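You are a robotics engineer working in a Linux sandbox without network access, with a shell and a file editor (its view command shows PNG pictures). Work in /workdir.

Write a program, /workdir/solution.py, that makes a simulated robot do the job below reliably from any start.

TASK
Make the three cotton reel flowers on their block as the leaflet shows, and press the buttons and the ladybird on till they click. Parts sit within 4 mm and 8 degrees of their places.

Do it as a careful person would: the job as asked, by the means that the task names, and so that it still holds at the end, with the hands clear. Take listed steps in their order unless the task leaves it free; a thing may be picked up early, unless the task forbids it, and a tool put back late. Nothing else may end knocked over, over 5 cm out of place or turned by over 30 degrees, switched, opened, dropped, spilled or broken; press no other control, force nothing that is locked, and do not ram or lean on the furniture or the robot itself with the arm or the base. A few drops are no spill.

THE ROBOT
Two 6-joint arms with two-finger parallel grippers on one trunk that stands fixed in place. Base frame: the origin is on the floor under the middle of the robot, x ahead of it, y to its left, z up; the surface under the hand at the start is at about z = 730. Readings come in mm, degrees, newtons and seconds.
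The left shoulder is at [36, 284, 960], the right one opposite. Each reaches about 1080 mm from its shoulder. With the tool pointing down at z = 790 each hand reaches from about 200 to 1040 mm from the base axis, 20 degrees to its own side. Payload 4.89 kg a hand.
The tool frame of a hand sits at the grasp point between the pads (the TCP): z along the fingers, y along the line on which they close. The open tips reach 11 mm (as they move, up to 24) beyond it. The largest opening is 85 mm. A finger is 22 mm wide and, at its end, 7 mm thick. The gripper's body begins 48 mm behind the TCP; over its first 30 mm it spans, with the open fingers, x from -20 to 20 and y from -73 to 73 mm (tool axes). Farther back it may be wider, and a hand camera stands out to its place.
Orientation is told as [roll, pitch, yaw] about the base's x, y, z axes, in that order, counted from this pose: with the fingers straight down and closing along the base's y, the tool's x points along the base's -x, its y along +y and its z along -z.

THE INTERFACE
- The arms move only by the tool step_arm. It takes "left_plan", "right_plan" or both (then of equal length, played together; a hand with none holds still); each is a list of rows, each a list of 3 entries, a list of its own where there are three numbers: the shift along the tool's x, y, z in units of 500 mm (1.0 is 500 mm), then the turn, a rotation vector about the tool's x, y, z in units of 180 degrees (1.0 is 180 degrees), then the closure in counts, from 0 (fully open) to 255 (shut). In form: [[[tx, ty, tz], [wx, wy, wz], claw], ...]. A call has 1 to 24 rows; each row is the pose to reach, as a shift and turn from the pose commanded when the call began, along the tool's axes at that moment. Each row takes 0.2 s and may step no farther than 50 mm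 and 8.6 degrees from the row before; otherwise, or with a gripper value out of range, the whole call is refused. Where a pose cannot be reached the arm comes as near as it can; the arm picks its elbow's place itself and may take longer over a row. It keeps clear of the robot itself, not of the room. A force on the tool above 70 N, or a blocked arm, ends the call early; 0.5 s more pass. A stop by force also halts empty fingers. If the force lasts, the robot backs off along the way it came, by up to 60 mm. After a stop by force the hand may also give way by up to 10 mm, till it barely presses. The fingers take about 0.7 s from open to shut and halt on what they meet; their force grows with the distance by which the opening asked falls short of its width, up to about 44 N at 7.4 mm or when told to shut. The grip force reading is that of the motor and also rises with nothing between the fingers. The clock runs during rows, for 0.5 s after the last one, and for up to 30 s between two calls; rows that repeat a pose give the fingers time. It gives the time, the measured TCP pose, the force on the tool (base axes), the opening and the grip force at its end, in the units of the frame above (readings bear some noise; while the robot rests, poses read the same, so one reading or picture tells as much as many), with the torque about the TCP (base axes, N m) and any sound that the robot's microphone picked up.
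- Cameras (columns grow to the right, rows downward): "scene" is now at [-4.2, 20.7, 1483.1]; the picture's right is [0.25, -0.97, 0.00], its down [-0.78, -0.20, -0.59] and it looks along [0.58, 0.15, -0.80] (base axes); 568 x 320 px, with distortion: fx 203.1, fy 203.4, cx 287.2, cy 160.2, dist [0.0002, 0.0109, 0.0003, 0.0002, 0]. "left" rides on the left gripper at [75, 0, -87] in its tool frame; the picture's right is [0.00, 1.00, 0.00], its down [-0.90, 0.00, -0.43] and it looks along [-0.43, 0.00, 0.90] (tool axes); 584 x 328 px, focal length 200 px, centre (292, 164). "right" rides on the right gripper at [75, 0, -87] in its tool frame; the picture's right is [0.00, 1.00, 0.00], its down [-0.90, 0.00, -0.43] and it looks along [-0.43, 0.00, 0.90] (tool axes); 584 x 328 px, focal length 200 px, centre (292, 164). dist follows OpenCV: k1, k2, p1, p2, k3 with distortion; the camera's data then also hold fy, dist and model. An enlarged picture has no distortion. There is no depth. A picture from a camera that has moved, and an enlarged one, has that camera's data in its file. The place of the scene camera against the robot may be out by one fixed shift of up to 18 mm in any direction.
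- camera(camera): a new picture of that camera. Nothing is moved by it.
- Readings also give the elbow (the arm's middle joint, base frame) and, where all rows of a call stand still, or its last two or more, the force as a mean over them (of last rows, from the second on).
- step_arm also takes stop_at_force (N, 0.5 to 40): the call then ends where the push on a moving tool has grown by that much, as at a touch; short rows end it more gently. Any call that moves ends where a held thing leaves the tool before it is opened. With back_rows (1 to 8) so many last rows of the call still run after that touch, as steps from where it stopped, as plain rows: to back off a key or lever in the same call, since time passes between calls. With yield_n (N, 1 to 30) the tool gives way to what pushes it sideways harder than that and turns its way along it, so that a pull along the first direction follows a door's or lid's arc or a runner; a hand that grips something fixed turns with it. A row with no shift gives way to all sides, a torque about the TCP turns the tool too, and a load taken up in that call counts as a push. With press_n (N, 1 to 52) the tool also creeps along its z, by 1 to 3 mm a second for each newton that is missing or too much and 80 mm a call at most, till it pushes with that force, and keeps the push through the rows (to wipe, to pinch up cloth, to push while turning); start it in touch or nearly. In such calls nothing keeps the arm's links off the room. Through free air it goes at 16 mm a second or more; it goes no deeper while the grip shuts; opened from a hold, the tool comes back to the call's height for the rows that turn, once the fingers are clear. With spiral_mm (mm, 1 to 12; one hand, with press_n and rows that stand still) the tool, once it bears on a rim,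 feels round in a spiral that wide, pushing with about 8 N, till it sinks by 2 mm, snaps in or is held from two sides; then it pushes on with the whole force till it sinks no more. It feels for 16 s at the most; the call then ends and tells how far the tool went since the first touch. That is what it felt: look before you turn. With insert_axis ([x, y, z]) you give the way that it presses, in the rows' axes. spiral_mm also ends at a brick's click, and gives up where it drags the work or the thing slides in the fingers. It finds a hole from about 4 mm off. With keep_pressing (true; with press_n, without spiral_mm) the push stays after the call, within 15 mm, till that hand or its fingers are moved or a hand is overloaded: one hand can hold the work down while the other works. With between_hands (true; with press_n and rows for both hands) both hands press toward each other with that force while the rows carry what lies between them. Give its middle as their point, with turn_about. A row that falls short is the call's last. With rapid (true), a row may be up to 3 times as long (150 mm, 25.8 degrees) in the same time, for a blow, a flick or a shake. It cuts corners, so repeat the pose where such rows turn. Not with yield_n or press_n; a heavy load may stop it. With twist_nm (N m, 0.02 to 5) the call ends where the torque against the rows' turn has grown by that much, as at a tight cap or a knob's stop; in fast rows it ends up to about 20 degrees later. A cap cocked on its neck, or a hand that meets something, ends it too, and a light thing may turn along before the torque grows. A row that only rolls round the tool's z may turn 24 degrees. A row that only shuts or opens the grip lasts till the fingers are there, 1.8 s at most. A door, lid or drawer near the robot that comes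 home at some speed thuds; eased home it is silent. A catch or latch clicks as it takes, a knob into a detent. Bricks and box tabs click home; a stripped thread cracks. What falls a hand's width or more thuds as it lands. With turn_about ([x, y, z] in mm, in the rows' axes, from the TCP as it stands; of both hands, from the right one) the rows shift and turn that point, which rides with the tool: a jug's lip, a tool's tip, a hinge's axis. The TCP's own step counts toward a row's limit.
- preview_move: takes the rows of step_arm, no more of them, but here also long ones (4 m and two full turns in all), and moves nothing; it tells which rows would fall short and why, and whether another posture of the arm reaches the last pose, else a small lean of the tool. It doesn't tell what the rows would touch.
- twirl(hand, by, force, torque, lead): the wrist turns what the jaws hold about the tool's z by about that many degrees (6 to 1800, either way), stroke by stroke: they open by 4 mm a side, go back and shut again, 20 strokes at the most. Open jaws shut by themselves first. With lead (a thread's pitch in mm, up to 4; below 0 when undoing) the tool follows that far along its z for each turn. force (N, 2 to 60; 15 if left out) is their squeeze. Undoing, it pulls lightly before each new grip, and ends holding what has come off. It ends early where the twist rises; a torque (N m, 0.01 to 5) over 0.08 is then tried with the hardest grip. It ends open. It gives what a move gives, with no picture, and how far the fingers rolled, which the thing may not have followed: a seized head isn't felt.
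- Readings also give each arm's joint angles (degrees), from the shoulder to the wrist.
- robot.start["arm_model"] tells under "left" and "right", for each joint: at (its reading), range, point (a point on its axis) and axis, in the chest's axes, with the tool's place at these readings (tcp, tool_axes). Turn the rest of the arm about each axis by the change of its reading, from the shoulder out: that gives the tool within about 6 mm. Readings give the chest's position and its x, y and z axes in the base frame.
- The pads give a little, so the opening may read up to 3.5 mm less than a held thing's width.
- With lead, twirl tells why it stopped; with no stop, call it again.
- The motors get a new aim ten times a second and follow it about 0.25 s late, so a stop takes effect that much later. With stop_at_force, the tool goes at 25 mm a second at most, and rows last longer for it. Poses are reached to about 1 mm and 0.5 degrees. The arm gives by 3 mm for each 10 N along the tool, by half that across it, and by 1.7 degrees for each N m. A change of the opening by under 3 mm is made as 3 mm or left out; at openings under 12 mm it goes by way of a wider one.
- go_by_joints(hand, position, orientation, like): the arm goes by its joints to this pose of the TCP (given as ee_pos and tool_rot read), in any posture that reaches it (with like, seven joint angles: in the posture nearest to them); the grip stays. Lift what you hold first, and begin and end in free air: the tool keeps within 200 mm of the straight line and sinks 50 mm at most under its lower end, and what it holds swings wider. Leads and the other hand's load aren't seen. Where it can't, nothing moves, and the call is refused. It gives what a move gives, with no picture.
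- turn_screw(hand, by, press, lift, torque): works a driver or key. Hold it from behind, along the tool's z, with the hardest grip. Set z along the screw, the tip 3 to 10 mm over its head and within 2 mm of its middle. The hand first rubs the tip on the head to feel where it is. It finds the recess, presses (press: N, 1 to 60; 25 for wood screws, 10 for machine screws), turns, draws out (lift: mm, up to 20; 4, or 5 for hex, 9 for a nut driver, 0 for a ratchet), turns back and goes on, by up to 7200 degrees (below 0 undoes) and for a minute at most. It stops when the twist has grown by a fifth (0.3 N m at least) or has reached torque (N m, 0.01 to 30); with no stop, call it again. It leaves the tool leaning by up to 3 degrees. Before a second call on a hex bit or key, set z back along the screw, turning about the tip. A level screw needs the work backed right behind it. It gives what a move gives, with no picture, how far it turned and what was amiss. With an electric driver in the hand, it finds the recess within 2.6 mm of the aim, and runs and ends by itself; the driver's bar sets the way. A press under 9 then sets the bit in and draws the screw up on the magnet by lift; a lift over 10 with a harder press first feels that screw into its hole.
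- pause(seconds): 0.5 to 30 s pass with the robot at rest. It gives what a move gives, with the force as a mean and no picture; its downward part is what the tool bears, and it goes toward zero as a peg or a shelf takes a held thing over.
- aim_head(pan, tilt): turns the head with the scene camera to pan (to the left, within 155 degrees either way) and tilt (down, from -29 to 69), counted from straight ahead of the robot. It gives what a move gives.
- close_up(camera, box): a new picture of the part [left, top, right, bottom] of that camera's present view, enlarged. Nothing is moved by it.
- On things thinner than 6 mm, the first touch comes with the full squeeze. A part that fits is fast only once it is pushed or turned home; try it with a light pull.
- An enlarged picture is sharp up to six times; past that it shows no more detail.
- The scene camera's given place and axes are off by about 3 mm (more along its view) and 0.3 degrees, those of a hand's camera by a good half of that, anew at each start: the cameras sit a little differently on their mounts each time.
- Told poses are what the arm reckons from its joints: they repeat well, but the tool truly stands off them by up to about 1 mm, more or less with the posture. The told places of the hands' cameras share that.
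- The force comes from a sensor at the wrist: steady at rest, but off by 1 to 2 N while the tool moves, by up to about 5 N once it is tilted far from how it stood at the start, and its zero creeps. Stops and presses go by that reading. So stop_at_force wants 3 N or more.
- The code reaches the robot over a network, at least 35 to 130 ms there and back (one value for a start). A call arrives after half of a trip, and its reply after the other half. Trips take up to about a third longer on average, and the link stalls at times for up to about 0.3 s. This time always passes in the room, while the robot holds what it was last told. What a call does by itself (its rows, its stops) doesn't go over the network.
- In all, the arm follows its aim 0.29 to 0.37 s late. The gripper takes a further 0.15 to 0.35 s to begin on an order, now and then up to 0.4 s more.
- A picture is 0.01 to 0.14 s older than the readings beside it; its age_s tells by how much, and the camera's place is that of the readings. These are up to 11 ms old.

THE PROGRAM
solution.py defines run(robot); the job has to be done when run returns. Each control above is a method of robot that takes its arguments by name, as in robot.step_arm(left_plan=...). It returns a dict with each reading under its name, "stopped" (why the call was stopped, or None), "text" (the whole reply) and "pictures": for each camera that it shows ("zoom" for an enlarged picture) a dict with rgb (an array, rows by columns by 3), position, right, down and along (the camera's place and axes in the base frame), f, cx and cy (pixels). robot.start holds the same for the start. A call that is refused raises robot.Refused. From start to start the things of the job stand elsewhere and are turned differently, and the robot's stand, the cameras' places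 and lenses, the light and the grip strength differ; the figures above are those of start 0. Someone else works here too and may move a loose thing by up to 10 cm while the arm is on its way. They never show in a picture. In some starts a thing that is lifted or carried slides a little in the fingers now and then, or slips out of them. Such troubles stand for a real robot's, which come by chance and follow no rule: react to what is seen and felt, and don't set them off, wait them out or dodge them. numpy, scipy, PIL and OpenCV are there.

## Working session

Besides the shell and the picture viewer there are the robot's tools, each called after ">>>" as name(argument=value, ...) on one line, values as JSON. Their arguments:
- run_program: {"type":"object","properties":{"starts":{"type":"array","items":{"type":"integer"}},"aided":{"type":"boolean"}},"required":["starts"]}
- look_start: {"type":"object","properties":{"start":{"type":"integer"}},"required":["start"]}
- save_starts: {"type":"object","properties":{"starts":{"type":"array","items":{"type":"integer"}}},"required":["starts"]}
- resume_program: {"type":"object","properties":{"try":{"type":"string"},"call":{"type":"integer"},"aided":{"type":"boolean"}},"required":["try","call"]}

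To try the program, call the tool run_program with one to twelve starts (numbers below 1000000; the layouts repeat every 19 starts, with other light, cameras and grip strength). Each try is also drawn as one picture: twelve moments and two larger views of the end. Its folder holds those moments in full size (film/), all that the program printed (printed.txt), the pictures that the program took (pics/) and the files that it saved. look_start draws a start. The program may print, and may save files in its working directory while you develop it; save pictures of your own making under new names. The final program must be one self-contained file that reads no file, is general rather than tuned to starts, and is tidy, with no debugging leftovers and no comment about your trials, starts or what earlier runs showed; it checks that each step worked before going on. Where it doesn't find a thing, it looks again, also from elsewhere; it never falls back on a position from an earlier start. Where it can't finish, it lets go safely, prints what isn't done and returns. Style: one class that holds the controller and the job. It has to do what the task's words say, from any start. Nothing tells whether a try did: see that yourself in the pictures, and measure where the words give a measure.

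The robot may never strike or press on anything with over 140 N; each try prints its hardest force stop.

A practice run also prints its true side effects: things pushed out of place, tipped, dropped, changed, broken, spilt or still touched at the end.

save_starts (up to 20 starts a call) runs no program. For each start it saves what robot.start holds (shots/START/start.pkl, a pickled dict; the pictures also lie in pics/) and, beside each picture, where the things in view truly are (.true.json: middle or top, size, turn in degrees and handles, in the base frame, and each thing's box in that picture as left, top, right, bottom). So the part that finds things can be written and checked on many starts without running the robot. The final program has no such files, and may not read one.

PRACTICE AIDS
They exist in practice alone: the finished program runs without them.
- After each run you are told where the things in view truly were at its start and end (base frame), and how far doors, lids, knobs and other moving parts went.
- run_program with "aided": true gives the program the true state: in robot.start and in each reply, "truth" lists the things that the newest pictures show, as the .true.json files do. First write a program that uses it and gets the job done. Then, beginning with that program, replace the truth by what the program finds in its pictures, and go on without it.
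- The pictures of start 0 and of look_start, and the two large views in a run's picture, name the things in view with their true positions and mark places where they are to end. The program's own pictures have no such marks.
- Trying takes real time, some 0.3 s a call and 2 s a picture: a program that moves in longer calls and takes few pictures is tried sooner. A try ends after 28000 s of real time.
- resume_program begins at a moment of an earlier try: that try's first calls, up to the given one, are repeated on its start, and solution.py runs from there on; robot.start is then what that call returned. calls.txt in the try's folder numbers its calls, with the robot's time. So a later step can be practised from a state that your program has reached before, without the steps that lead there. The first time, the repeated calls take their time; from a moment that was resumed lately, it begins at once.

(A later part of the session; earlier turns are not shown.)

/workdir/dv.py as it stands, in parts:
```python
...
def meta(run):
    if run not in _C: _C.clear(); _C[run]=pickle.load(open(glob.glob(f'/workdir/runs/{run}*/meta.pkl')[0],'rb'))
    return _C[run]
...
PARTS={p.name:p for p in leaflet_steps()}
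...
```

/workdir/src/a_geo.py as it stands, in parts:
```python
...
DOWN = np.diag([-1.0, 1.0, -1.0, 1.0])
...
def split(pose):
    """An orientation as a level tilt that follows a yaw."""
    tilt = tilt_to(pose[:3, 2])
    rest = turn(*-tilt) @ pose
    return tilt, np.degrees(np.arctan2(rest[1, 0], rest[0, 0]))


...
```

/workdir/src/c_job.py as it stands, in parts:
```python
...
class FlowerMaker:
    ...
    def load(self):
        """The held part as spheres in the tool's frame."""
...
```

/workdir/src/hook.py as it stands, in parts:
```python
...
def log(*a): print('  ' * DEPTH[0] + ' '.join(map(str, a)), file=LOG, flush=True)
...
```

>>> run_program(starts=[2,3,4,8,11,13,14,16], aided=true)

```text
start 2: the program ran to its end; ended at 652 s after 561 calls; force stops 0; side effects: none; picture: runs/020_start2/film.png
truly, at the start (base frame, mm): flower block middle [508.0, 80.0, 751.0], turned 33.0 degrees; short green stem middle [635.0, 322.0, 801.0], turned 90.0 degrees; pink cotton reel middle [553.0, 401.0, 758.0], turned -46.0 degrees; pink tin flower middle [656.0, -293.0, 740.0], turned 178.0 degrees; long green stem middle [635.0, 438.0, 828.0], turned 90.0 degrees; purple cotton reel middle [561.0, 526.0, 750.0], turned 171.0 degrees; purple tin flower middle [507.0, -265.0, 744.0], turned 62.0 degrees; medium green stem middle [635.0, 380.0, 814.0], turned 90.0 degrees; orange cotton reel middle [530.0, 456.0, 758.0], turned 100.0 degrees; orange tin flower middle [625.0, -131.0, 744.0], turned 90.0 degrees; yellow button middle [385.0, -74.0, 735.0], turned -80.0 degrees; yellow button middle [470.0, -142.0, 743.0], turned -147.0 degrees; yellow button middle [721.0, -179.0, 735.0], turned -68.0 degrees; wooden ladybird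 middle [465.0, -75.0, 743.0], turned -169.0 degrees; petal board middle [540.0, -180.0, 734.0], turned -90.0 degrees; flower leaflet middle [776.0, 100.0, 863.0], turned -90.0 degrees
truly, at the end (base frame, mm): flower block middle [508.0, 80.0, 751.0], turned 33.0 degrees; short green stem middle [439.0, 35.0, 799.0], turned -2.0 degrees; pink cotton reel middle [553.0, 401.0, 758.0], turned -46.0 degrees; pink tin flower middle [656.0, -293.0, 740.0], turned 178.0 degrees; long green stem middle [729.0, 430.0, 751.0], turned 80.0 degrees; purple cotton reel middle [561.0, 526.0, 750.0], turned 171.0 degrees; purple tin flower middle [507.0, -265.0, 744.0], turned 62.0 degrees; medium green stem middle [635.0, 380.0, 814.0], turned 90.0 degrees; orange cotton reel middle [530.0, 456.0, 758.0], turned 100.0 degrees; orange tin flower middle [625.0, -131.0, 744.0], turned 90.0 degrees; yellow button middle [385.0, -74.0, 735.0], turned -80.0 degrees; yellow button middle [470.0, -142.0, 743.0], turned -147.0 degrees; yellow button middle [721.0, -179.0, 735.0], turned -68.0 degrees; wooden ladybird middle [556.0, 81.0, 774.0], turned 35.0 degrees
long stem: it did not go on
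long stem: no hand can take it
long stem: no hand can take it
long stem: no hand can take it
long stem: no hand can take it
long stem: no hand can take it
long stem: no hand can take it
long stem: no hand can take it
long stem: no hand can take it
long stem: no hand can take it
long stem: no hand can take it
long stem: no hand can take it
Not done: long stem, medium stem, pink reel, purple reel, orange reel, pink flower, purple flower, orange flower, button on the pink flower, button on the purple flower, button on the orange flower

start 3: the program ran to its end; ended at 2714 s after 2513 calls; force stops 0; side effects: none; picture: runs/020_start3/film.png
truly, at the start (base frame, mm): flower block middle [556.0, 203.0, 751.0], turned 104.0 degrees; short green stem middle [635.0, 422.0, 801.0], turned 90.0 degrees; pink cotton reel middle [551.0, 616.0, 745.0], turned 168.0 degrees; pink tin flower middle [591.0, -184.0, 743.0], turned 5.0 degrees; long green stem middle [635.0, 538.0, 828.0], turned 90.0 degrees; purple cotton reel middle [407.0, 534.0, 758.0], turned 49.0 degrees; purple tin flower middle [449.0, -76.0, 744.0], turned 31.0 degrees; medium green stem middle [635.0, 480.0, 814.0], turned 90.0 degrees; orange cotton reel middle [462.0, 628.0, 750.0], turned -24.0 degrees; orange tin flower middle [561.0, -34.0, 744.0], turned -113.0 degrees; yellow button middle [451.0, 12.0, 743.0], turned -67.0 degrees; yellow button middle [633.0, -58.0, 743.0], turned -168.0 degrees; yellow button middle [424.0, -185.0, 741.0], turned 93.0 degrees; wooden ladybird middle [634.0, 27.0, 743.0], turned 85.0 degrees; flower leaflet middle [776.0, 200.0, 863.0], turned -90.0 degrees; petal board middle [540.0, -80.0, 734.0], turned -90.0 degrees
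truly, at the end (base frame, mm): 
pink flower: it has slid in the fingers
pink flower: its seat was not found
button on the pink flower: it slipped out of the fingers
button on the purple flower: it has slid in the fingers
button on the purple flower: its seat was not found
button on the purple flower: it has been moved
button on the purple flower: it has slid in the fingers
button on the orange flower: its seat was not found
button on the orange flower: it did not go on
button on the orange flower: it did not go on
button on the orange flower: it did not go on
button on the orange flower: it did not go on
button on the orange flower: it did not go on
button on the orange flower: it did not go on
button on the orange flower: it did not go on
button on the orange flower: it did not go on
button on the orange flower: it did not go on
button on the orange flower: it did not go on
Not done: button on the orange flower

start 4: the program ran to its end; ended at 1287 s after 1164 calls; force stops 0; side effects: none; picture: runs/020_start4/film.png
truly, at the start (base frame, mm): flower block middle [407.0, 110.0, 751.0], turned 130.0 degrees; short green stem middle [535.0, 322.0, 801.0], turned 90.0 degrees; pink cotton reel middle [426.0, 523.0, 750.0], turned 44.0 degrees; pink tin flower middle [588.0, -171.0, 742.0], turned -46.0 degrees; long green stem middle [535.0, 438.0, 828.0], turned 90.0 degrees; purple cotton reel middle [326.0, 497.0, 754.0], turned -55.0 degrees; purple tin flower middle [569.0, -276.0, 744.0], turned 63.0 degrees; medium green stem middle [535.0, 380.0, 814.0], turned 90.0 degrees; orange cotton reel middle [326.0, 435.0, 758.0], turned -119.0 degrees; orange tin flower middle [313.0, -107.0, 744.0], turned 51.0 degrees; yellow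 button middle [419.0, -75.0, 741.0], turned 168.0 degrees; yellow button middle [385.0, -165.0, 743.0], turned -80.0 degrees; yellow button middle [425.0, -294.0, 735.0], turned -90.0 degrees; wooden ladybird middle [470.0, -74.0, 743.0], turned -128.0 degrees; flower leaflet middle [676.0, 100.0, 863.0], turned -90.0 degrees; petal board middle [440.0, -180.0, 734.0], turned -90.0 degrees
truly, at the end (base frame, mm): flower block middle [407.0, 110.0, 751.0], turned 130.0 degrees; short green stem middle [460.0, 47.0, 799.0], turned 13.0 degrees; pink cotton reel middle [426.0, 523.0, 750.0], turned 44.0 degrees; pink tin flower middle [588.0, -171.0, 742.0], turned -46.0 degrees; long green stem middle [593.0, 489.0, 770.0], turned 130.0 degrees; purple cotton reel middle [326.0, 497.0, 754.0], turned -55.0 degrees; purple tin flower middle [569.0, -276.0, 744.0], turned 63.0 degrees; medium green stem middle [535.0, 380.0, 814.0], turned 90.0 degrees; orange cotton reel middle [326.0, 435.0, 758.0], turned -119.0 degrees; orange tin flower middle [313.0, -107.0, 744.0], turned 51.0 degrees; yellow button middle [419.0, -75.0, 741.0], turned 168.0 degrees; yellow button middle [385.0, -165.0, 743.0], turned -80.0 degrees; yellow button middle [425.0, -294.0, 735.0], turned -90.0 degrees; wooden ladybird middle [401.0, 158.0, 774.0], turned 131.0 degrees
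ladybird: it has slid in the fingers
long stem: it did not go on
long stem: no hand can take it
long stem: no hand can take it
long stem: no hand can take it
long stem: no hand can take it
long stem: no hand can take it
long stem: no hand can take it
long stem: no hand can take it
long stem: no hand can take it
long stem: no hand can take it
long stem: no hand can take it
long stem: no hand can take it
Not done: long stem, medium stem, pink reel, purple reel, orange reel, pink flower, purple flower, orange flower, button on the pink flower, button on the purple flower, button on the orange flower

start 8: the program ran to its end; ended at 829 s after 714 calls; force stops 0; side effects: none; picture: runs/020_start8/film.png
truly, at the start (base frame, mm): flower block middle [496.0, 138.0, 751.0], turned -141.0 degrees; short green stem middle [634.0, 372.0, 801.0], turned 90.0 degrees; pink cotton reel middle [424.0, 547.0, 754.0], turned 49.0 degrees; pink tin flower middle [622.0, -227.0, 744.0], turned 10.0 degrees; long green stem middle [635.0, 488.0, 828.0], turned 90.0 degrees; purple cotton reel middle [572.0, 512.0, 758.0], turned -110.0 degrees; purple tin flower middle [527.0, -144.0, 744.0], turned 32.0 degrees; medium green stem middle [635.0, 430.0, 814.0], turned 90.0 degrees; orange cotton reel middle [382.0, 364.0, 754.0], turned 156.0 degrees; orange tin flower middle [545.0, -57.0, 744.0], turned 88.0 degrees; yellow button middle [486.0, -31.0, 743.0], turned -105.0 degrees; yellow button middle [705.0, -90.0, 735.0], turned -72.0 degrees; yellow button middle [420.0, -226.0, 743.0], turned 100.0 degrees; wooden ladybird middle [403.0, -49.0, 745.0], turned 146.0 degrees; flower leaflet middle [776.0, 150.0, 863.0], turned -90.0 degrees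; petal board middle [540.0, -130.0, 734.0], turned -90.0 degrees
truly, at the end (base frame, mm): flower block middle [547.0, 182.0, 751.0], turned -141.0 degrees; short green stem middle [610.0, 233.0, 799.0], turned 28.0 degrees; pink cotton reel middle [424.0, 547.0, 754.0], turned 49.0 degrees; pink tin flower middle [622.0, -227.0, 744.0], turned 10.0 degrees; long green stem middle [547.0, 188.0, 826.0], turned 84.0 degrees; purple cotton reel middle [572.0, 512.0, 758.0], turned -110.0 degrees; purple tin flower middle [527.0, -144.0, 744.0], turned 32.0 degrees; medium green stem middle [635.0, 430.0, 814.0], turned 90.0 degrees; orange cotton reel middle [382.0, 363.0, 754.0], turned 156.0 degrees; orange tin flower middle [545.0, -57.0, 744.0], turned 88.0 degrees; yellow button middle [486.0, -31.0, 743.0], turned -105.0 degrees; yellow button middle [705.0, -90.0, 735.0], turned -72.0 degrees; yellow button middle [420.0, -226.0, 743.0], turned 100.0 degrees; wooden ladybird middle [499.0, 176.0, 774.0], turned -141.0 degrees
long stem: it did not go on
long stem: no hand can take it
long stem: no hand can take it
long stem: no hand can look at it
long stem: it has been moved
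long stem: it has been moved
long stem: it has been moved
long stem: it has been moved
long stem: it has been moved
long stem: it has been moved
long stem: it has been moved
Not done: long stem, medium stem, pink reel, purple reel, orange reel, pink flower, purple flower, orange flower, button on the pink flower, button on the purple flower, button on the orange flower

start 11: the program ran to its end; ended at 222 s after 227 calls; force stops 0; side effects: none; picture: runs/020_start11/film.png
truly, at the start (base frame, mm): flower block middle [596.0, 188.0, 751.0], turned -98.0 degrees; short green stem middle [635.0, 422.0, 801.0], turned 90.0 degrees; pink cotton reel middle [440.0, 447.0, 758.0], turned -123.0 degrees; pink tin flower middle [635.0, -129.0, 744.0], turned 90.0 degrees; long green stem middle [635.0, 538.0, 828.0], turned 90.0 degrees; purple cotton reel middle [368.0, 498.0, 745.0], turned -76.0 degrees; purple tin flower middle [519.0, -179.0, 744.0], turned 160.0 degrees; medium green stem middle [635.0, 480.0, 814.0], turned 90.0 degrees; orange cotton reel middle [537.0, 474.0, 758.0], turned 37.0 degrees; orange tin flower middle [608.0, -30.0, 744.0], turned -31.0 degrees; yellow button middle [440.0, 32.0, 741.0], turned 21.0 degrees; yellow button middle [489.0, -50.0, 743.0], turned -6.0 degrees; yellow button middle [650.0, -195.0, 735.0], turned -117.0 degrees; wooden ladybird middle [387.0, -177.0, 737.0], turned -179.0 degrees; flower leaflet middle [776.0, 200.0, 863.0], turned -90.0 degrees; petal board middle [540.0, -80.0, 734.0], turned -90.0 degrees
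truly, at the end (base frame, mm): flower block middle [596.0, 188.0, 751.0], turned -98.0 degrees; short green stem middle [635.0, 422.0, 801.0], turned 90.0 degrees; pink cotton reel middle [440.0, 447.0, 758.0], turned -123.0 degrees; pink tin flower middle [634.0, -129.0, 744.0], turned 90.0 degrees; long green stem middle [635.0, 538.0, 828.0], turned 90.0 degrees; purple cotton reel middle [368.0, 498.0, 745.0], turned -76.0 degrees; purple tin flower middle [517.0, -178.0, 744.0], turned 159.0 degrees; medium green stem middle [635.0, 480.0, 814.0], turned 90.0 degrees; orange cotton reel middle [537.0, 474.0, 758.0], turned 37.0 degrees; orange tin flower middle [608.0, -29.0, 744.0], turned -31.0 degrees; yellow button middle [440.0, 32.0, 741.0], turned 21.0 degrees; yellow button middle [489.0, -48.0, 743.0], turned -7.0 degrees; yellow button middle [650.0, -195.0, 735.0], turned -117.0 degrees; wooden ladybird middle [565.0, 151.0, 774.0], turned -108.0 degrees
ladybird: it has slid in the fingers
Not done: ladybird, short stem, long stem, medium stem, pink reel, purple reel, orange reel, pink flower, purple flower, orange flower, button on the pink flower, button on the purple flower, button on the orange flower

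start 13: the program ran to its end; ended at 166 s after 171 calls; force stops 0; side effects: none; picture: runs/020_start13/film.png
truly, at the start (base frame, mm): flower block middle [570.0, 75.0, 751.0], turned 45.0 degrees; short green stem middle [692.0, 270.0, 801.0], turned 90.0 degrees; pink cotton reel middle [617.0, 275.0, 758.0], turned -46.0 degrees; pink tin flower middle [785.0, -328.0, 736.0], turned -79.0 degrees; long green stem middle [693.0, 386.0, 828.0], turned 90.0 degrees; purple cotton reel middle [530.0, 378.0, 758.0], turned 104.0 degrees; purple tin flower middle [666.0, -215.0, 744.0], turned 39.0 degrees; medium green stem middle [692.0, 328.0, 814.0], turned 90.0 degrees; orange cotton reel middle [576.0, 445.0, 750.0], turned 13.0 degrees; orange tin flower middle [532.0, -135.0, 744.0], turned 27.0 degrees; yellow button middle [602.0, -133.0, 743.0], turned -58.0 degrees; yellow button middle [742.0, -208.0, 740.0], turned -68.0 degrees; yellow button middle [487.0, -223.0, 743.0], turned 95.0 degrees; wooden ladybird middle [445.0, -160.0, 742.0], turned -140.0 degrees; petal board middle [595.0, -232.0, 734.0], turned -90.0 degrees; stem board middle [597.0, 329.0, 747.0], turned -90.0 degrees
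truly, at the end (base frame, mm): flower block middle [570.0, 75.0, 751.0], turned 45.0 degrees; short green stem middle [692.0, 270.0, 801.0], turned 90.0 degrees; pink cotton reel middle [617.0, 275.0, 758.0], turned -46.0 degrees; pink tin flower middle [785.0, -328.0, 736.0], turned -79.0 degrees; long green stem middle [693.0, 386.0, 828.0], turned 90.0 degrees; purple cotton reel middle [530.0, 378.0, 758.0], turned 104.0 degrees; purple tin flower middle [666.0, -215.0, 744.0], turned 39.0 degrees; medium green stem middle [692.0, 328.0, 814.0], turned 90.0 degrees; orange cotton reel middle [576.0, 445.0, 750.0], turned 13.0 degrees; orange tin flower middle [532.0, -135.0, 744.0], turned 27.0 degrees; yellow button middle [602.0, -133.0, 743.0], turned -58.0 degrees; yellow button middle [742.0, -208.0, 740.0], turned -68.0 degrees; yellow button middle [487.0, -223.0, 743.0], turned 95.0 degrees; wooden ladybird middle [617.0, 86.0, 773.0], turned 58.0 degrees
Not done: ladybird, short stem, long stem, medium stem, pink reel, purple reel, orange reel, pink flower, purple flower, orange flower, button on the pink flower, button on the purple flower, button on the orange flower

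start 14: the program ran to its end; ended at 1100 s after 933 calls; force stops 0; side effects: none; picture: runs/020_start14/film.png
truly, at the start (base frame, mm): flower block middle [406.0, 175.0, 751.0], turned -160.0 degrees; short green stem middle [535.0, 372.0, 801.0], turned 90.0 degrees; pink cotton reel middle [374.0, 505.0, 758.0], turned 24.0 degrees; pink tin flower middle [589.0, -157.0, 741.0], turned -127.0 degrees; long green stem middle [535.0, 488.0, 828.0], turned 90.0 degrees; purple cotton reel middle [329.0, 368.0, 758.0], turned 147.0 degrees; purple tin flower middle [478.0, -194.0, 744.0], turned -163.0 degrees; medium green stem middle [535.0, 430.0, 814.0], turned 90.0 degrees; orange cotton reel middle [309.0, 497.0, 758.0], turned -35.0 degrees; orange tin flower middle [469.0, -18.0, 740.0], turned -152.0 degrees; yellow button middle [286.0, -162.0, 741.0], turned 101.0 degrees; yellow button middle [392.0, -248.0, 735.0], turned -40.0 degrees; yellow button middle [311.0, -248.0, 735.0], turned -32.0 degrees; wooden ladybird middle [542.0, -45.0, 745.0], turned 3.0 degrees; flower leaflet middle [676.0, 150.0, 863.0], turned -90.0 degrees; petal board middle [440.0, -130.0, 734.0], turned -90.0 degrees
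truly, at the end (base frame, mm): flower block middle [406.0, 176.0, 751.0], turned -160.0 degrees; short green stem middle [483.0, 204.0, 799.0], turned 33.0 degrees; pink cotton reel middle [483.0, 204.0, 786.0], turned -72.0 degrees; pink tin flower middle [483.0, 204.0, 843.0], turned -100.0 degrees; long green stem middle [406.0, 176.0, 826.0], turned 37.0 degrees; purple cotton reel middle [406.0, 176.0, 786.0], turned 82.0 degrees; purple tin flower middle [407.0, 176.0, 898.0], turned -115.0 degrees; medium green stem middle [329.0, 148.0, 812.0], turned 23.0 degrees; orange cotton reel middle [329.0, 148.0, 786.0], turned -107.0 degrees; orange tin flower middle [328.0, 148.0, 870.0], turned 148.0 degrees; yellow button middle [329.0, 148.0, 882.0], turned 70.0 degrees; yellow button middle [407.0, 176.0, 910.0], turned -90.0 degrees; yellow button middle [483.0, 204.0, 855.0], turned 59.0 degrees; wooden ladybird middle [359.0, 186.0, 774.0], turned -161.0 degrees
orange reel: it slipped out of the fingers
orange flower: it has slid in the fingers
orange flower: it has slid in the fingers
All three flowers and the ladybird are in place.

start 16: the program ran to its end; ended at 554 s after 452 calls; force stops 1, the hardest at 124 N; side effects: none; picture: runs/020_start16/film.png
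truly, at the start (base frame, mm): flower block middle [576.0, 280.0, 751.0], turned -82.0 degrees; short green stem middle [685.0, 472.0, 801.0], turned 90.0 degrees; pink cotton reel middle [538.0, 666.0, 745.0], turned -175.0 degrees; pink tin flower middle [703.0, -135.0, 742.0], turned 32.0 degrees; long green stem middle [685.0, 588.0, 828.0], turned 90.0 degrees; purple cotton reel middle [631.0, 573.0, 758.0], turned 28.0 degrees; purple tin flower middle [800.0, -43.0, 736.0], turned 71.0 degrees; medium green stem middle [685.0, 530.0, 814.0], turned 90.0 degrees; orange cotton reel middle [643.0, 519.0, 758.0], turned -77.0 degrees; orange tin flower middle [675.0, 19.0, 744.0], turned 90.0 degrees; yellow button middle [539.0, 43.0, 743.0], turned -151.0 degrees; yellow button middle [566.0, -59.0, 743.0], turned -152.0 degrees; yellow button middle [474.0, -103.0, 743.0], turned 123.0 degrees; wooden ladybird middle [440.0, 57.0, 742.0], turned -154.0 degrees; flower leaflet middle [826.0, 250.0, 863.0], turned -90.0 degrees; petal board middle [590.0, -30.0, 734.0], turned -90.0 degrees
truly, at the end (base frame, mm): flower block middle [576.0, 280.0, 751.0], turned -82.0 degrees; short green stem middle [564.0, 361.0, 799.0], turned 55.0 degrees; pink cotton reel middle [540.0, 676.0, 745.0], turned -176.0 degrees; pink tin flower middle [703.0, -135.0, 742.0], turned 32.0 degrees; long green stem middle [809.0, 642.0, 738.0], turned 105.0 degrees; purple cotton reel middle [655.0, 604.0, 758.0], turned 32.0 degrees; purple tin flower middle [800.0, -43.0, 736.0], turned 71.0 degrees; medium green stem middle [713.0, 569.0, 815.0], turned 94.0 degrees; orange cotton reel middle [671.0, 551.0, 758.0], turned -73.0 degrees; orange tin flower middle [675.0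, 19.0, 744.0], turned 90.0 degrees; yellow button middle [539.0, 43.0, 743.0], turned -150.0 degrees; yellow button middle [566.0, -59.0, 743.0], turned -152.0 degrees; yellow button middle [474.0, -103.0, 743.0], turned 123.0 degrees; wooden ladybird middle [557.0, 236.0, 774.0], turned -81.0 degrees
long stem: it did not go on
long stem: it has been moved
long stem: it has been moved
long stem: the arm was held up on its way
long stem: no hand can look at it
long stem: no hand can look at it
long stem: no hand can look at it
long stem: no hand can look at it
long stem: no hand can look at it
long stem: no hand can look at it
long stem: no hand can look at it
long stem: no hand can look at it
Not done: long stem, medium stem, pink reel, purple reel, orange reel, pink flower, purple flower, orange flower, button on the pink flower, button on the purple flower, button on the orange flower
```

```bash
cd /workdir && cat > lg.sh <<'E'
#!/bin/bash
# lg.sh run pattern nth lines
awk -v p="$2" -v n="${3:-1}" '$0~p{c++} c>=n' runs/$1/log.txt | grep -v "^ *= \|block <P\|things\|> survey" | cut -c1-${5:-175} | head -${4:-40}
E
chmod +x lg.sh; ./lg.sh 020_start2 "^> fit long stem" 1 48; for s in 4 8 16; do echo == $s; ./lg.sh 020_start$s "^> fit long stem" 1 24 | grep -v "refine stem \[[0-9]*, \|> "; done
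```

```text
> fit long stem #159 left
  > locate long stem #159 left
    > examine stem [639.2 440.7 835.2] #159 left
      ~ refine stem [50, 51, 52] by [-0.2  0.3  6.2] [-0.  -0.2 77.2] share 0.77 err [-0.2  0.5  0.5] tilt 0.1/0 yaw 0.0
      ~ refine stem [50, 51, 52] by [ 0.1  0.2 -0. ] [-0.  -0.  22.8] share 0.77 err [-0.1  0.7  0.5] tilt 0.1/0 yaw 0.0
      ~ refine stem [50, 51, 52] by [0.1 0.2 5.9] [-0.  -0.  23.3] share 0.78 err [-0.1  0.7  0.4] tilt 0.1/0 yaw 0.0
      ~ refine stem [50, 51, 52] by [0.1 0.2 0. ] [-0.  -0.1 23.9] share 0.72 err [-0.1  0.7  6.5] tilt 0.1/0 yaw 0.0
      - trace_stem stem [3] [639.2 440.7 835.2] = (<P [634.8 438.8 743.9] t0.1 y100.5> 0.78)
  > pick long stem <T [635.  438.6 883.2] t0.1 y-9.2> #174 left
    ~ refine stem [57] by [ 0.   0.1 -0. ] [-0. -0.  0.] share 0.50 err [-0.   0.8  0.4] tilt 0.1/0 yaw 0.0
    - feel <T [635.1 438.7 883.2] t0.1 y-9.2> = 0.71
    - feel <T [635.8 438.8 953.5] t0.3 y-9.2> 5.00 15.00 = 0.81
  > insert long stem #181 left
    > find_mouth long stem #181 left
      - find_block [2] = True
    > check_grip #190 left
      ~ refine stem [60] by [0.4 0.2 0. ] [-0.3 -0.   0. ] share 0.62 err [0.4 0.5 0. ] tilt 0.2/0 yaw 0.0
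      ~ refine stem [60] by [ 3.3 -0.9 -0.6] [-2.1  0.8  0. ] share 0.83 err [ 3.3 -0.6 -0.6] tilt 2.1/0 yaw 0.0
    > lower long stem <P [507.7  80.4 742.3] t0.0 y93.2> [507.7  80.4 766.3] #191 left
      #197 {'stop_at_force': 4.0} [507.1, 80.1, 905.6] F [-0.2, -0.4, 0.6] op 8.0 stopped in row 6 (left hand): the force on the tool changed by as much as was asked; the c []
      - feel <T [507.1  80.7 894.6] t2.4 y-16.6> 1.50 4.00 = 11.00
    > find_mouth long stem #198 left
      !! SLID long stem tool frame [ 3.9 -0.6 -1.2] tilt 2 0 pic 61
      !! SLID long stem tool frame [ 3.9  0.  -0.5] tilt 2 0 pic 62
      - find_block [2] = True
    > check_grip #207 left
      !! SLID long stem tool frame [ 3.  -0.3 -0.5] tilt 2 0 pic 63
      ~ refine stem [63] by [ 0.3 -0.1 -0. ] [-0.3  0.1  0. ] share 0.83 err [ 3.2 -0.6 -0.6] tilt 0.2/2 yaw 0.0
      ~ refine stem [63] by [-0.8  0.3 -1.8] [ 1.8 -0.8  0. ] share 0.81 err [ 2.1 -0.2 -2.4] tilt 2.2/2 yaw 0.0
    > lower long stem <P [507.8  80.3 742.3] t0.0 y93.1> [507.8  80.3 766.3] #208 left
      #213 {'stop_at_force': 4.0} [506.6, 80.2, 905.5] F [0.1, -0.9, 0.4] op 8.0 stopped in row 6 (left hand): the force on the tool changed by as much as was asked; the c []
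      - feel <T [507.3  80.6 894.6] t2.8 y-16.6> 1.50 4.00 = 10.90
    > lower long stem <P [507.8  80.3 742.3] t0.0 y93.1> [509.1  79.9 766.3] #214 left
      #220 {'stop_at_force': 4.0} [507.7, 80.2, 905.4] F [0.0, -1.1, 1.1] op 8.0 stopped in row 6 (left hand): the force on the tool changed by as much as was asked; the c []
      - feel <T [508.5  80.2 894.6] t2.8 y-16.6> 1.50 4.00 = 10.80
    > lower long stem <P [507.8  80.3 742.3] t0.0 y93.1> [506.6  80.7 766.3] #221 left
      #223 {'stop_at_force': 4.0} [506.0, 80.9, 905.3] F [0.3, -0.5, 0.9] op 8.0 stopped in row 6 (left hand): the force on the tool changed by as much as was asked; the c []
      - feel <T [506.   81.  894.6] t2.8 y-16.6> 1.50 4.00 = 10.67
    > find_mouth long stem #224 left
      !! SLID long stem tool frame [ 4.   0.5 -0.3] tilt 3 0 pic 64
      !! SLID long stem tool frame [ 4.1 -0.3 -0.4] tilt 3 0 pic 65
      - find_block [2] = True
    > check_grip #233 left
      !! SLID long stem tool frame [ 4.1 -0.2 -0.5] tilt 3 0 pic 66
      ~ refine stem [66] by [ 0.1 -0.1  0. ] [0. 0. 0.] share 0.87 err [ 4.1 -1.  -0.7] tilt 0.2/3 yaw 0.0
      ~ refine stem [66] by [-1.5  0.5 -1.7] [ 2.7 -1.1  0. ] share 0.83 err [ 2.4 -0.4 -2.4] tilt 3.2/3 yaw 0.0
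    > lower long stem <P [507.9  80.2 742.3] t0.0 y93.2> [507.9  80.2 766.3] #234 left
      #240 {'stop_at_force': 4.0} [507.0, 80.7, 905.4] F [0.3, -1.2, 1.0] op 8.0 stopped in row 6 (left hand): the force on the tool changed by as much as was asked; the c []
== 4
    ~ refine stem [72] by [-0.  0. -0.] [-0.  -0.   0.1] share 0.62 err [-0.1  0.1  0.7] tilt 0.3/0 yaw 0.0
      - find_block [2] = True
      ~ refine stem [75] by [ 0.6  0.3 -0. ] [-0.4 -0.5  0. ] share 0.52 err [1.  0.1 0. ] tilt 0.4/0 yaw 0.0
      ~ refine stem [75] by [ 5.1 -1.6 -0.1] [-3.8 -2.3  0. ] share 0.79 err [ 5.5 -1.7 -0.1] tilt 4.2/0 yaw 0.0
      #239 {'stop_at_force': 4.0} [406.6, 109.8, 905.9] F [-0.4, 0.4, 0.7] op 8.0 stopped in row 6 (left hand): the force on the tool changed by as much as was asked; the c []
      !! SLID long stem tool frame [ 5.4  0.3 -0.5] tilt 4 0 pic 76
      !! SLID long stem tool frame [ 6.  -0.2 -0.4] tilt 5 0 pic 77
== 8
    ~ refine stem [60] by [-0.   0.1 -0. ] [0.  0.  0.1] share 0.57 err [-0.1 -0.3  0.3] tilt 0.2/0 yaw 0.0
      - find_block [2] = True
      ~ refine stem [63] by [0.6 0.7 0. ] [ 0.4 -0.2 -0. ] share 0.54 err [-0.1 -0.  -0.1] tilt 0.4/0 yaw 0.0
      ~ refine stem [63] by [ 3.9 -0.2 -0.5] [ 2.3 -1.7 -0. ] share 0.80 err [ 3.1 -0.9 -0.6] tilt 2.8/0 yaw 0.0
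      #222 {'stop_at_force': 4.0} [545.5, 181.8, 905.4] F [0.3, -0.1, 1.9] op 8.0 stopped in row 6 (left hand): the force on the tool changed by as much as was asked; the c []
      !! SLID long stem tool frame [ 3.6 -0.1 -1.2] tilt 3 1 pic 64
      !! SLID long stem tool frame [ 3.4 -0.  -0.4] tilt 3 0 pic 65
== 16
      - trace_stem stem [3] [688.6 592.  834.9] = (None 0.00)
    ~ refine stem [63] by [-0.  0. -0.] [-0. -0.  0.] share 0.55 err [0.1 0.3 1.1] tilt 0.2/0 yaw 0.0
      - find_block [2] = True
      ~ refine stem [66] by [ 0.5  0.1 -0. ] [-0.3 -0.5  0. ] share 0.61 err [ 0.6 -0.1  0.3] tilt 0.8/0 yaw 0.0
      ~ refine stem [66] by [ 4.5  0.1 -0.6] [-2.2 -3.1  0. ] share 0.73 err [ 4.6 -0.1 -0.2] tilt 3.9/0 yaw 0.0
```

```bash
cd /workdir && for s in 2 3 4 8 11 13 14 16; do echo == $s; grep "!!" runs/020_start$s/log.txt | grep -v "SLID long stem" | sed 's/^ *//; s/tool frame//' | cut -c1-110 | head -22; done
```

```text
== 2
== 3
!! SLID ladybird  [-0.7 -1.6  0.6] tilt 0 0 pic 31
!! SLID ladybird  [-0.6 -1.6 -0.2] tilt 1 0 pic 32
!! SLID pink reel  [-0.8 -0.1 -0.3] tilt 180 0 pic 89
!! SLID pink reel  [-0.8 -0.1 -0.3] tilt 180 0 pic 90
!! SLID pink reel  [-0.5 -0.1 -0.3] tilt 180 0 pic 91
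!! SLID pink reel  [-0.5 -0.1 -0.3] tilt 180 0 pic 92
!! SLID pink reel  [-0.5 -0.1 -0.2] tilt 180 0 pic 93
!! SLID pink flower  [ 1.5  0.5 -0.9] tilt 1 0 pic 134
!! SLID pink flower  [ 1.5  0.5 -0.9] tilt 1 0 pic 135
!! SLID pink flower  [ 1.7  0.6 -0.5] tilt 0 0 pic 136
!! SLID pink flower  [ 2.  -0.6 -0.5] tilt 0 0 pic 138
!! SLID pink flower  [ 2.  -0.6 -0.5] tilt 0 0 pic 139
!! SLID pink flower  [ 2.1  0.2 -0.2] tilt 0 0 pic 140
!! SLID pink flower  [ 2.1  0.2 -0.2] tilt 0 0 pic 141
!! SLID pink flower  [ 1.4  0.2 -0.9] tilt 0 0 pic 142
!! SLID pink flower  [ 1.4  0.2 -0.9] tilt 0 0 pic 143
!! SLID pink flower  [ 1.4  0.2 -0.9] tilt 0 0 pic 144
!! SLID pink flower  [ 1.4  0.2 -0.9] tilt 0 0 pic 145
!! SLID pink flower  [ 1.8 -0.2 -0.7] tilt 0 0 pic 146
!! SLID pink flower  [ 1.8 -0.2 -0.7] tilt 0 0 pic 147
!! SLID pink flower  [ 2.2  0.2 -0.6] tilt 1 0 pic 148
!! SLID pink flower  [ 2.3 -0.8 -0.6] tilt 1 0 pic 149
== 4
!! SLID ladybird  [-0.7 -0.4  1.7] tilt 0 0 pic 48
== 8
!! MOVED flower block [496. 138. 751.] [546. 181. 751.] 0
== 11
!! SLID ladybird  [ 1.7 -0.2  0.2] tilt 0 0 pic 31
!! SLID ladybird  [ 1.8 -0.8 -0.2] tilt 0 0 pic 33
== 13
== 14
!! MOVED orange cotton reel [309. 497. 758.] [489. 337. 753.] 90
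!! SLID purple flower  [ 1.1  1.  -0.8] tilt 0 0 pic 159
!! SLID purple flower  [ 1.1  1.  -0.8] tilt 0 0 pic 160
!! SLID orange flower  [ 0.8  1.9 -0.1] tilt 0 0 pic 174
!! SLID orange flower  [ 0.8  1.9 -0.1] tilt 0 0 pic 175
!! SLID orange flower  [ 0.5  1.9 -0.7] tilt 0 0 pic 176
!! SLID orange flower  [ 0.5  1.9 -0.7] tilt 0 0 pic 177
!! SLID orange flower  [ 0.8  1.7 -2.7] tilt 1 0 pic 191
!! SLID orange flower  [ 0.8  1.7 -2.7] tilt 1 0 pic 192
!! SLID orange flower  [ 1.   1.8 -2.3] tilt 1 0 pic 193
!! SLID orange flower  [ 0.2  1.2 -2.3] tilt 1 0 pic 194
!! SLID orange flower  [ 0.3  1.8 -2.5] tilt 1 0 pic 195
!! SLID orange flower  [ 0.7  1.6 -0.9] tilt 1 0 pic 210
!! SLID orange flower  [ 0.7  1.6 -0.9] tilt 1 0 pic 211
!! SLID orange flower  [ 0.7  1.5 -2.1] tilt 1 0 pic 212
!! SLID orange flower  [ 2.2  1.5 -2. ] tilt 0 0 pic 213
!! SLID orange flower  [ 2.2  1.5 -2. ] tilt 0 0 pic 214
!! SLID orange flower  [ 1.9  0.5 -1.6] tilt 0 0 pic 215
!! SLID orange flower  [ 1.9  0.5 -1.6] tilt 0 0 pic 216
!! SLID orange flower  [ 1.6  1.4 -2. ] tilt 0 0 pic 217
== 16
!! SLID ladybird  [ 0.  -1.7 -0.1] tilt 1 0 pic 32
!! SLID ladybird  [-0.6 -1.3  0.9] tilt 1 0 pic 33
!! MOVED pink cotton reel [538. 666. 745.] [540. 676. 745.] 90
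!! MOVED long green stem [787. 622. 738.] [809. 642. 738.] 94
!! MOVED purple cotton reel [632. 578. 758.] [655. 604. 758.] 0
!! MOVED medium green stem [687. 537. 814.] [713. 569. 815.] 0
!! MOVED orange cotton reel [645. 524. 758.] [671. 551. 758.] 0
```

```bash
cd /workdir && ./lg.sh 020_start13 "^> fit lady" 1 34; echo; ./lg.sh 020_start11 "> check_grip" 1 44 | grep -v "> \|feel"
```

```text
> fit ladybird #58 left
  > locate ladybird #58 left
    > examine ladybird [ 444.8 -159.8  744.3] #58 left
      - search ladybird [3] [ 444.8 -159.8  744.3] = (<P [ 449.3 -160.6  735.6] t24.6 y-143.2> 0.65)
  > pick ladybird <T [ 438.5 -160.6  759.2] t24.6 y-15.0> #73 right
    ~ refine ladybird [31] by [ 0.  -0.1  0. ] [0. 0. 0.] share 0.82 err [ 0.6  0.5 -0.1] tilt 24.6/25 yaw -3.2
    - feel <T [ 438.6 -160.6  759.2] t24.6 y-14.9> = 0.77
    - feel <T [ 424.  -160.   791.5] t24.8 y-15.2> 5.00 15.00 = 0.83
  > insert ladybird #80 right
    > find_mouth ladybird #80 right
      - find_block [2] = True
    > check_grip #90 right
      ~ refine ladybird [34] by [-0.  -0.5 -0. ] [0.  0.  1.3] share 0.82 err [-0.6  0.6 -0.4] tilt 0.1/1 yaw -0.4
      ~ refine ladybird [34] by [-0.3 -0.4 -0.7] [0.5 0.5 1.1] share 0.75 err [-0.9  0.7 -1.1] tilt 0.6/1 yaw -0.5
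    > lower ladybird <P [616.4  87.  766.3] t0.0 y45.3> [616.4  87.  772.3] #91 right
      - feel <T [616.3  86.8 795.1] t0.2 y172.1> 1.50 4.00 = 0.94
      - feel <T [616.3  86.8 793.6] t0.2 y172.1> 3.00 = 0.42
      #99 {'stop_at_force': 5} [616.4, 86.6, 793.7] F [-0.4, 0.0, 2.5] op 24.8 stopped in row 2 (right hand): the force on the tool changed by as much as was asked; the  []
      - feel <T [616.3  86.8 790.7] t0.2 y172.1> 4.00 5 = 3.04
  > press_home ladybird #99 right
    #100 {'press_n': 10} [616.8, 87.0, 792.3] F [-0.5, 0.0, 7.0] op 23.9  []
    #101 {'press_n': 18} [616.9, 87.1, 790.2] F [-3.5, -2.3, 17.0] op 23.9  ['heard: snap']
  > let_go 31.00 #101 right
    - feel <T [616.9  87.1 821.3] t0.3 y171.7> 5.00 10.00 = 8.21
> check ladybird #103 right
  > measure ladybird #103 right
    > inspect ladybird [2] #109 right
      ~ refine ladybird [35, 36] by [-0.1  0.5  0.4] [-0.   0.  13.4] share 0.78 err [0.5 0.7 0.9] tilt 0.0/0 yaw 0.7
> check ladybird #109 right
  > measure ladybird #109 right
    > inspect ladybird [2] #115 right
      ~ refine ladybird [37, 38] by [-0.1  0.6  0.4] [-0.   0.1 13. ] share 0.79 err [0.5 0.8 0.9] tilt 0.1/0 yaw 0.4
> check ladybird #115 right
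  > measure ladybird #115 right

      !! SLID ladybird tool frame [ 1.8 -0.8 -0.2] tilt 0 0 pic 33
      ~ refine ladybird [33] by [ 0.5 -0.3 -0.1] [ 0.1 -0.1 -3.3] share 0.39 err [-1.2  0.6 -0.4] tilt 0.3/0 yaw 3.2
      ~ refine ladybird [33] by [ 1.2 -1.3 -0.5] [-1.1  1.  -5.5] share 0.84 err [-0.5 -0.3 -0.7] tilt 1.5/0 yaw 1.0
    #92 {'stop_at_force': 5.0} [465.5, 279.2, 755.2] F [0.2, 0.0, 0.3] op 24.9 stopped in row 9 (right hand): the force on the tool changed by as much as was asked; the  []
      ~ refine ladybird [38, 39, 40] by [0.  0.  0.1] [-0.   0.   0.1] share 0.91 err [0.2 0.1 0.4] tilt 0.0/0 yaw -0.2
    ~ refine ladybird [45] by [-0.  0. -0.] [-0. -0.  0.] share 0.91 err [0.1 0.1 0.4] tilt 0.0/0 yaw -0.2
      - find_block [2] = True
      ~ refine ladybird [48] by [ 0.3  0.3 -0. ] [-0.1  0.1  0.3] share 0.81 err [-0.9 -0.5 -0.5] tilt 0.3/0 yaw 0.4
      ~ refine ladybird [48] by [ 0.3  0.3 -0.1] [-1.3  0.9 -0.2] share 0.83 err [-0.9 -0.5 -0.6] tilt 1.6/0 yaw -0.0
      #138 {'stop_at_force': 4.0} [566.8, 151.3, 797.6] F [0.3, -0.3, -0.4] op 24.4 stopped in row 6 (right hand): the force on the tool changed by as much as was asked; the  
      - find_block [2] = True
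      ~ refine ladybird [51] by [-0.   0.1  0. ] [-0.1  0.1 -1. ] share 0.83 err [-0.8  0.3  0.1] tilt 0.1/1 yaw 0.2
      ~ refine ladybird [51] by [-0.   0.1 -0. ] [-0.8  0.5 -1. ] share 0.82 err [-0.8  0.4  0.1] tilt 0.7/1 yaw 0.1
      #155 {'stop_at_force': 4.0} [566.5, 151.4, 797.4] F [0.1, -0.5, -0.8] op 24.4 stopped in row 5 (right hand): the force on the tool changed by as much as was asked; the  
      #161 {'stop_at_force': 5} [566.2, 151.8, 793.7] F [-0.6, -0.6, 0.9] op 24.1 stopped in row 2 (right hand): the force on the tool changed by as much as was asked; the  []
    #162 {'press_n': 10} [566.0, 151.4, 791.4] F [-2.9, -2.3, 10.1] op 24.1  ['heard: snap']
```

```bash
cd /workdir && cat > /tmp/t.py <<'E'
exec(open('/workdir/dv.py').read())
import os
rows={'ladybird':[],'flower':[]}
for d in sorted(glob.glob('runs/01[37]_*')+glob.glob('runs/020_*')):
    run=os.path.basename(d)
    if not os.path.exists(d+'/meta.pkl'): continue
    M=pickle.load(open(d+'/meta.pkl','rb'))
    for i,m in enumerate(M):
        if m['stack'][-1]!='check_grip': continue
        name,grip=m['held']; sh=PARTS[name].shape
        if sh.kind not in rows: continue
        key=name.split()[0]
        def tr(m):
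            T=[t for t in m['truth'] if sh.kind in t['name'] and key in t['name'] and 'block' not in t['name']]
            return T[0] if T else None
        t=tr(m)
        if not t: continue
        ty=split(m['tcp']@DOWN)[1]
        planned=np.degrees(np.arctan2(-grip[0,1],grip[1,1]))
        nxt=M[i+1] if i+1<len(M) else None
        after=tr(nxt)['yaw'] if nxt and 'measure' in nxt['stack'] and tr(nxt) else None
        rows[sh.kind].append((key if sh.kind=='flower' else '',run,planned%180,(ty-t['yaw'])%180,m['opening'],None if after is None else (ty-after)%180))
for k,r in rows.items():
    print(k,'planned  held  opening  after')
    for x in sorted(r,key=lambda x:(x[0],x[3])): print('  %s %s %6.1f %6.1f %5.1f %s'%(x[0],x[1],x[2],x[3],x[4],'' if x[5] is None else '%.1f'%x[5]))
E
python3 /tmp/t.py
```

```text
ladybird planned  held  opening  after
   020_start3    4.7    3.9  28.1 
   020_start3    4.8    3.9  28.1 
   020_start3    4.1    4.4  28.1 3.4
   017_start3    5.3    4.6  28.1 4.6
   017_start1   13.4   20.5  27.5 14.5
   020_start11   47.2   53.7  24.9 
   013_start0   54.1   54.4  24.8 
   020_start11   56.0   56.1  24.9 
   020_start11   55.7   56.8  24.4 65.8
   020_start4   46.7   59.3  24.4 
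   020_start2   77.8   67.3  23.9 76.3
   017_start4   62.4   67.8  22.0 
   020_start8   68.6   68.3  24.0 68.3
   020_start8   68.9   68.8  24.0 
   020_start4   72.1   70.4  24.0 70.4
   017_start0  109.9  110.6  24.1 111.6
   020_start14  110.4  110.8  23.9 110.8
   020_start13  128.0  126.4  24.8 115.4
   020_start16  173.1  174.6  28.1 172.6
flower planned  held  opening  after
  orange 017_start0    6.5   58.3  15.7 57.3
  orange 020_start14  166.5   66.0  14.7 
  orange 020_start14  173.0   67.5  14.7 
  orange 020_start14   41.7   67.9  14.7 67.9
  orange 020_start14   46.8   67.9  14.7 
  orange 017_start1   88.3  139.9  16.1 139.9
  orange 020_start3   89.0  140.2  16.0 141.2
  pink 020_start3   53.2   53.3  15.6 54.3
  pink 020_start3  144.0   69.1  14.8 
  pink 020_start14  129.0  128.9  16.0 128.9
  pink 017_start0  140.0  140.0  16.1 141.0
  pink 017_start1   39.8  159.1  14.7 160.1
  purple 017_start1   57.3   58.0  15.6 58.0
  purple 017_start0   16.3  112.5  14.7 106.5
  purple 020_start14  172.1  171.6  15.5 171.6
  purple 020_start3   82.0  172.3  15.6 171.3
```

```bash
cd /workdir
./lg.sh 020_start14 "^> fit orange flower" 1 120 | grep "refine\|pick\|feel.*>  *=\|feel <T[^>]*> = \|set_down\|#[0-9]* {\|^>" | cut -c1-150 | head -48
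```

```text
> fit orange flower #553 right
  > pick orange flower <T [470.3 -10.9 763.1] t15.5 y91.9> #568 right
    ~ refine flower [173] by [-0.1  0.1 -0. ] [0. 0. 0.] share 0.90 err [ 1.5  0.8 -0.2] tilt 15.5/15 yaw 0.4
    - feel <T [470.3 -10.8 763. ] t15.5 y91.9> = 0.64
        ~ refine stem [175, 177] by [ 0.5 -0.3 -0.4] [0.5 0.1 0. ] share 0.38 err [ 0.7 -0.4  0.2] tilt 0.5/0 yaw 0.0
      ~ refine flower [178] by [-0.1  0.4  0. ] [ 0. -0. -2.] share 0.41 err [ 1.1 -0.6 -0.4] tilt 0.2/0 yaw 0.3
      ~ refine flower [178] by [ 0.7  1.  -1. ] [ 0.1  0.1 -2.3] share 0.52 err [ 1.8 -0.1 -1.4] tilt 0.1/0 yaw -0.0
> recover #587 right
  > set_down [7] #587 right
    #596 {'stop_at_force': 5.0} [453.7, 19.8, 759.3] F [0.5, -0.3, 0.4] op 14.7 stopped in row 9 (right hand): the force on the tool changed by as muc
> fit orange flower #604 right
      ~ refine flower [183, 184, 185] by [ 0. -0. -0.] [-0.  0.  0.] share 0.96 err [ 1.  -0.3 -0.4] tilt 0.0/0 yaw 0.4
  > pick orange flower <T [453.   19.7 759.7] t0.0 y37.4> #619 right
    ~ refine flower [190] by [-0.1  0.2  0. ] [ 0.  -0.   0.1] share 0.92 err [ 1.  -0.1 -0.4] tilt 0.0/0 yaw 0.4
    - feel <T [453.   19.9 759.7] t0.0 y37.5> = 0.57
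        ~ refine stem [192, 194] by [ 0.3 -0.2 -0.5] [ 0.3 -0.  -0. ] share 0.45 err [ 0.6 -0.2  0.1] tilt 0.3/0 yaw 0.0
      ~ refine flower [195] by [0.  0.6 0.1] [-0.  -0.1  2.4] share 0.23 err [ 1.4 -0.6 -2.5] tilt 0.2/1 yaw -0.3
      ~ refine flower [195] by [0.7 1.4 0.3] [0.2 0.5 2.7] share 0.51 err [ 2.1  0.2 -2.3] tilt 0.7/1 yaw 0.1
> recover #638 right
  > set_down [7] #638 right
    #647 {'stop_at_force': 5.0} [482.9, 45.5, 758.0] F [0.3, 0.0, 0.9] op 14.7 stopped in row 10 (right hand): the force on the tool changed by as muc
> fit orange flower #655 right
      ~ refine flower [200, 201, 202] by [ 0. -0. -0.] [-0.  -0.   0.1] share 0.92 err [ 0.9 -0.4 -0.3] tilt 0.0/0 yaw -0.3
  > pick orange flower <T [482.9  45.6 759.8] t0.0 y40.1> #670 right
    ~ refine flower [207] by [-0.   0.2  0. ] [ 0.  -0.   0.1] share 0.93 err [ 0.9 -0.2 -0.3] tilt 0.0/0 yaw -0.2
    - feel <T [482.9  45.8 759.8] t0.0 y40.2> = 0.68
        ~ refine stem [209, 211] by [ 0.4 -0.3 -0.4] [ 0.4 -0.   0. ] share 0.43 err [ 0.5 -0.3  0.2] tilt 0.4/0 yaw 0.0
      ~ refine flower [212] by [0.1 0.6 0.1] [ 0.1 -0.1  4.9] share 0.28 err [ 1.6 -0.1 -2. ] tilt 0.3/1 yaw 0.2
      ~ refine flower [212] by [0.6 1.2 0.1] [-0.3  0.3  5.1] share 0.52 err [ 2.2  0.5 -2. ] tilt 0.3/1 yaw 0.5
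      #695 {'stop_at_force': 4.0} [327.6, 147.7, 910.8] F [-0.1, -0.2, 1.3] op 14.7 stopped in row 7 (right hand): the force on the tool changed by as
        ~ refine stem [214, 216] by [ 0.4 -0.2 -0.6] [0.5 0.  0. ] share 0.40 err [ 0.8 -0.3  0.1] tilt 0.5/0 yaw 0.0
      ~ refine flower [217] by [0.  0.1 0. ] [ 0.  -0.  -0.1] share 0.53 err [ 2.1 -0.1 -1.9] tilt 0.3/0 yaw 0.4
      ~ refine flower [217] by [ 0.3  0.3 -0.4] [ 0.3 -0.3 -0. ] share 0.52 err [ 2.4  0.1 -2.3] tilt 0.7/0 yaw 0.4
> check orange flower #714 right
      ~ refine flower [218, 219] by [-0.4 -0.6 -0.6] [-0.1  0.1 -0.3] share 0.93 err [ 1.1 -0.6 -0.5] tilt 0.2/0 yaw 0.3
      ~ refine flower [218, 219] by [-0.4 -0.6 -0.6] [-0.2  0.1 16.8] share 0.93 err [ 1.1 -0.6 -0.5] tilt 0.2/0 yaw 0.2
      ~ refine flower [218, 219] by [-0.4 -0.6 -0.6] [ -0.1   0.1 -17.4] share 0.93 err [ 1.1 -0.6 -0.5] tilt 0.2/0 yaw 0.3
> fit button on the pink flower #720 right
      ~ refine button [220, 221, 222] by [-0. -0.  0.] [-0.  -0.   8.4] share 0.97 err [0.3 0.1 0.9] tilt 0.0/0 yaw 0.0
  > pick button on the pink flower <T [ 311.3 -247.9  756.8] t0.0 y-101.2> #735 left
    ~ refine button [227] by [-0.  -0.2  0. ] [-0.  0.  0.] share 0.90 err [ 0.2 -0.1  1. ] tilt 0.0/0 yaw 0.0
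    - feel <T [ 311.2 -248.1  756.8] t0.0 y-101.2> = 0.27
        ~ refine flower [229, 231] by [-0.7 -0.1 -0.4] [ 0.1  0.  -0.1] share 0.94 err [-0.  -0.1 -0.2] tilt 0.1/0 yaw -0.2
        ~ refine flower [229, 231] by [-0.7 -0.1 -0.4] [ 0.1  0.  19.9] share 0.94 err [-0.  -0.1 -0.3] tilt 0.1/0 yaw -0.3
        ~ refine flower [229, 231] by [ 2.6 -0.7 -2.5] [  0.2  -0.  -11.1] share 0.19 err [ 3.2 -0.7 -2.4] tilt 0.2/0 yaw 8.7
      ~ refine button [232] by [ 0.1  0.4 -0. ] [ 0. -0.  0.] share 0.61 err [0.5 0.1 0.5] tilt 0.1/0 yaw 0.0
```

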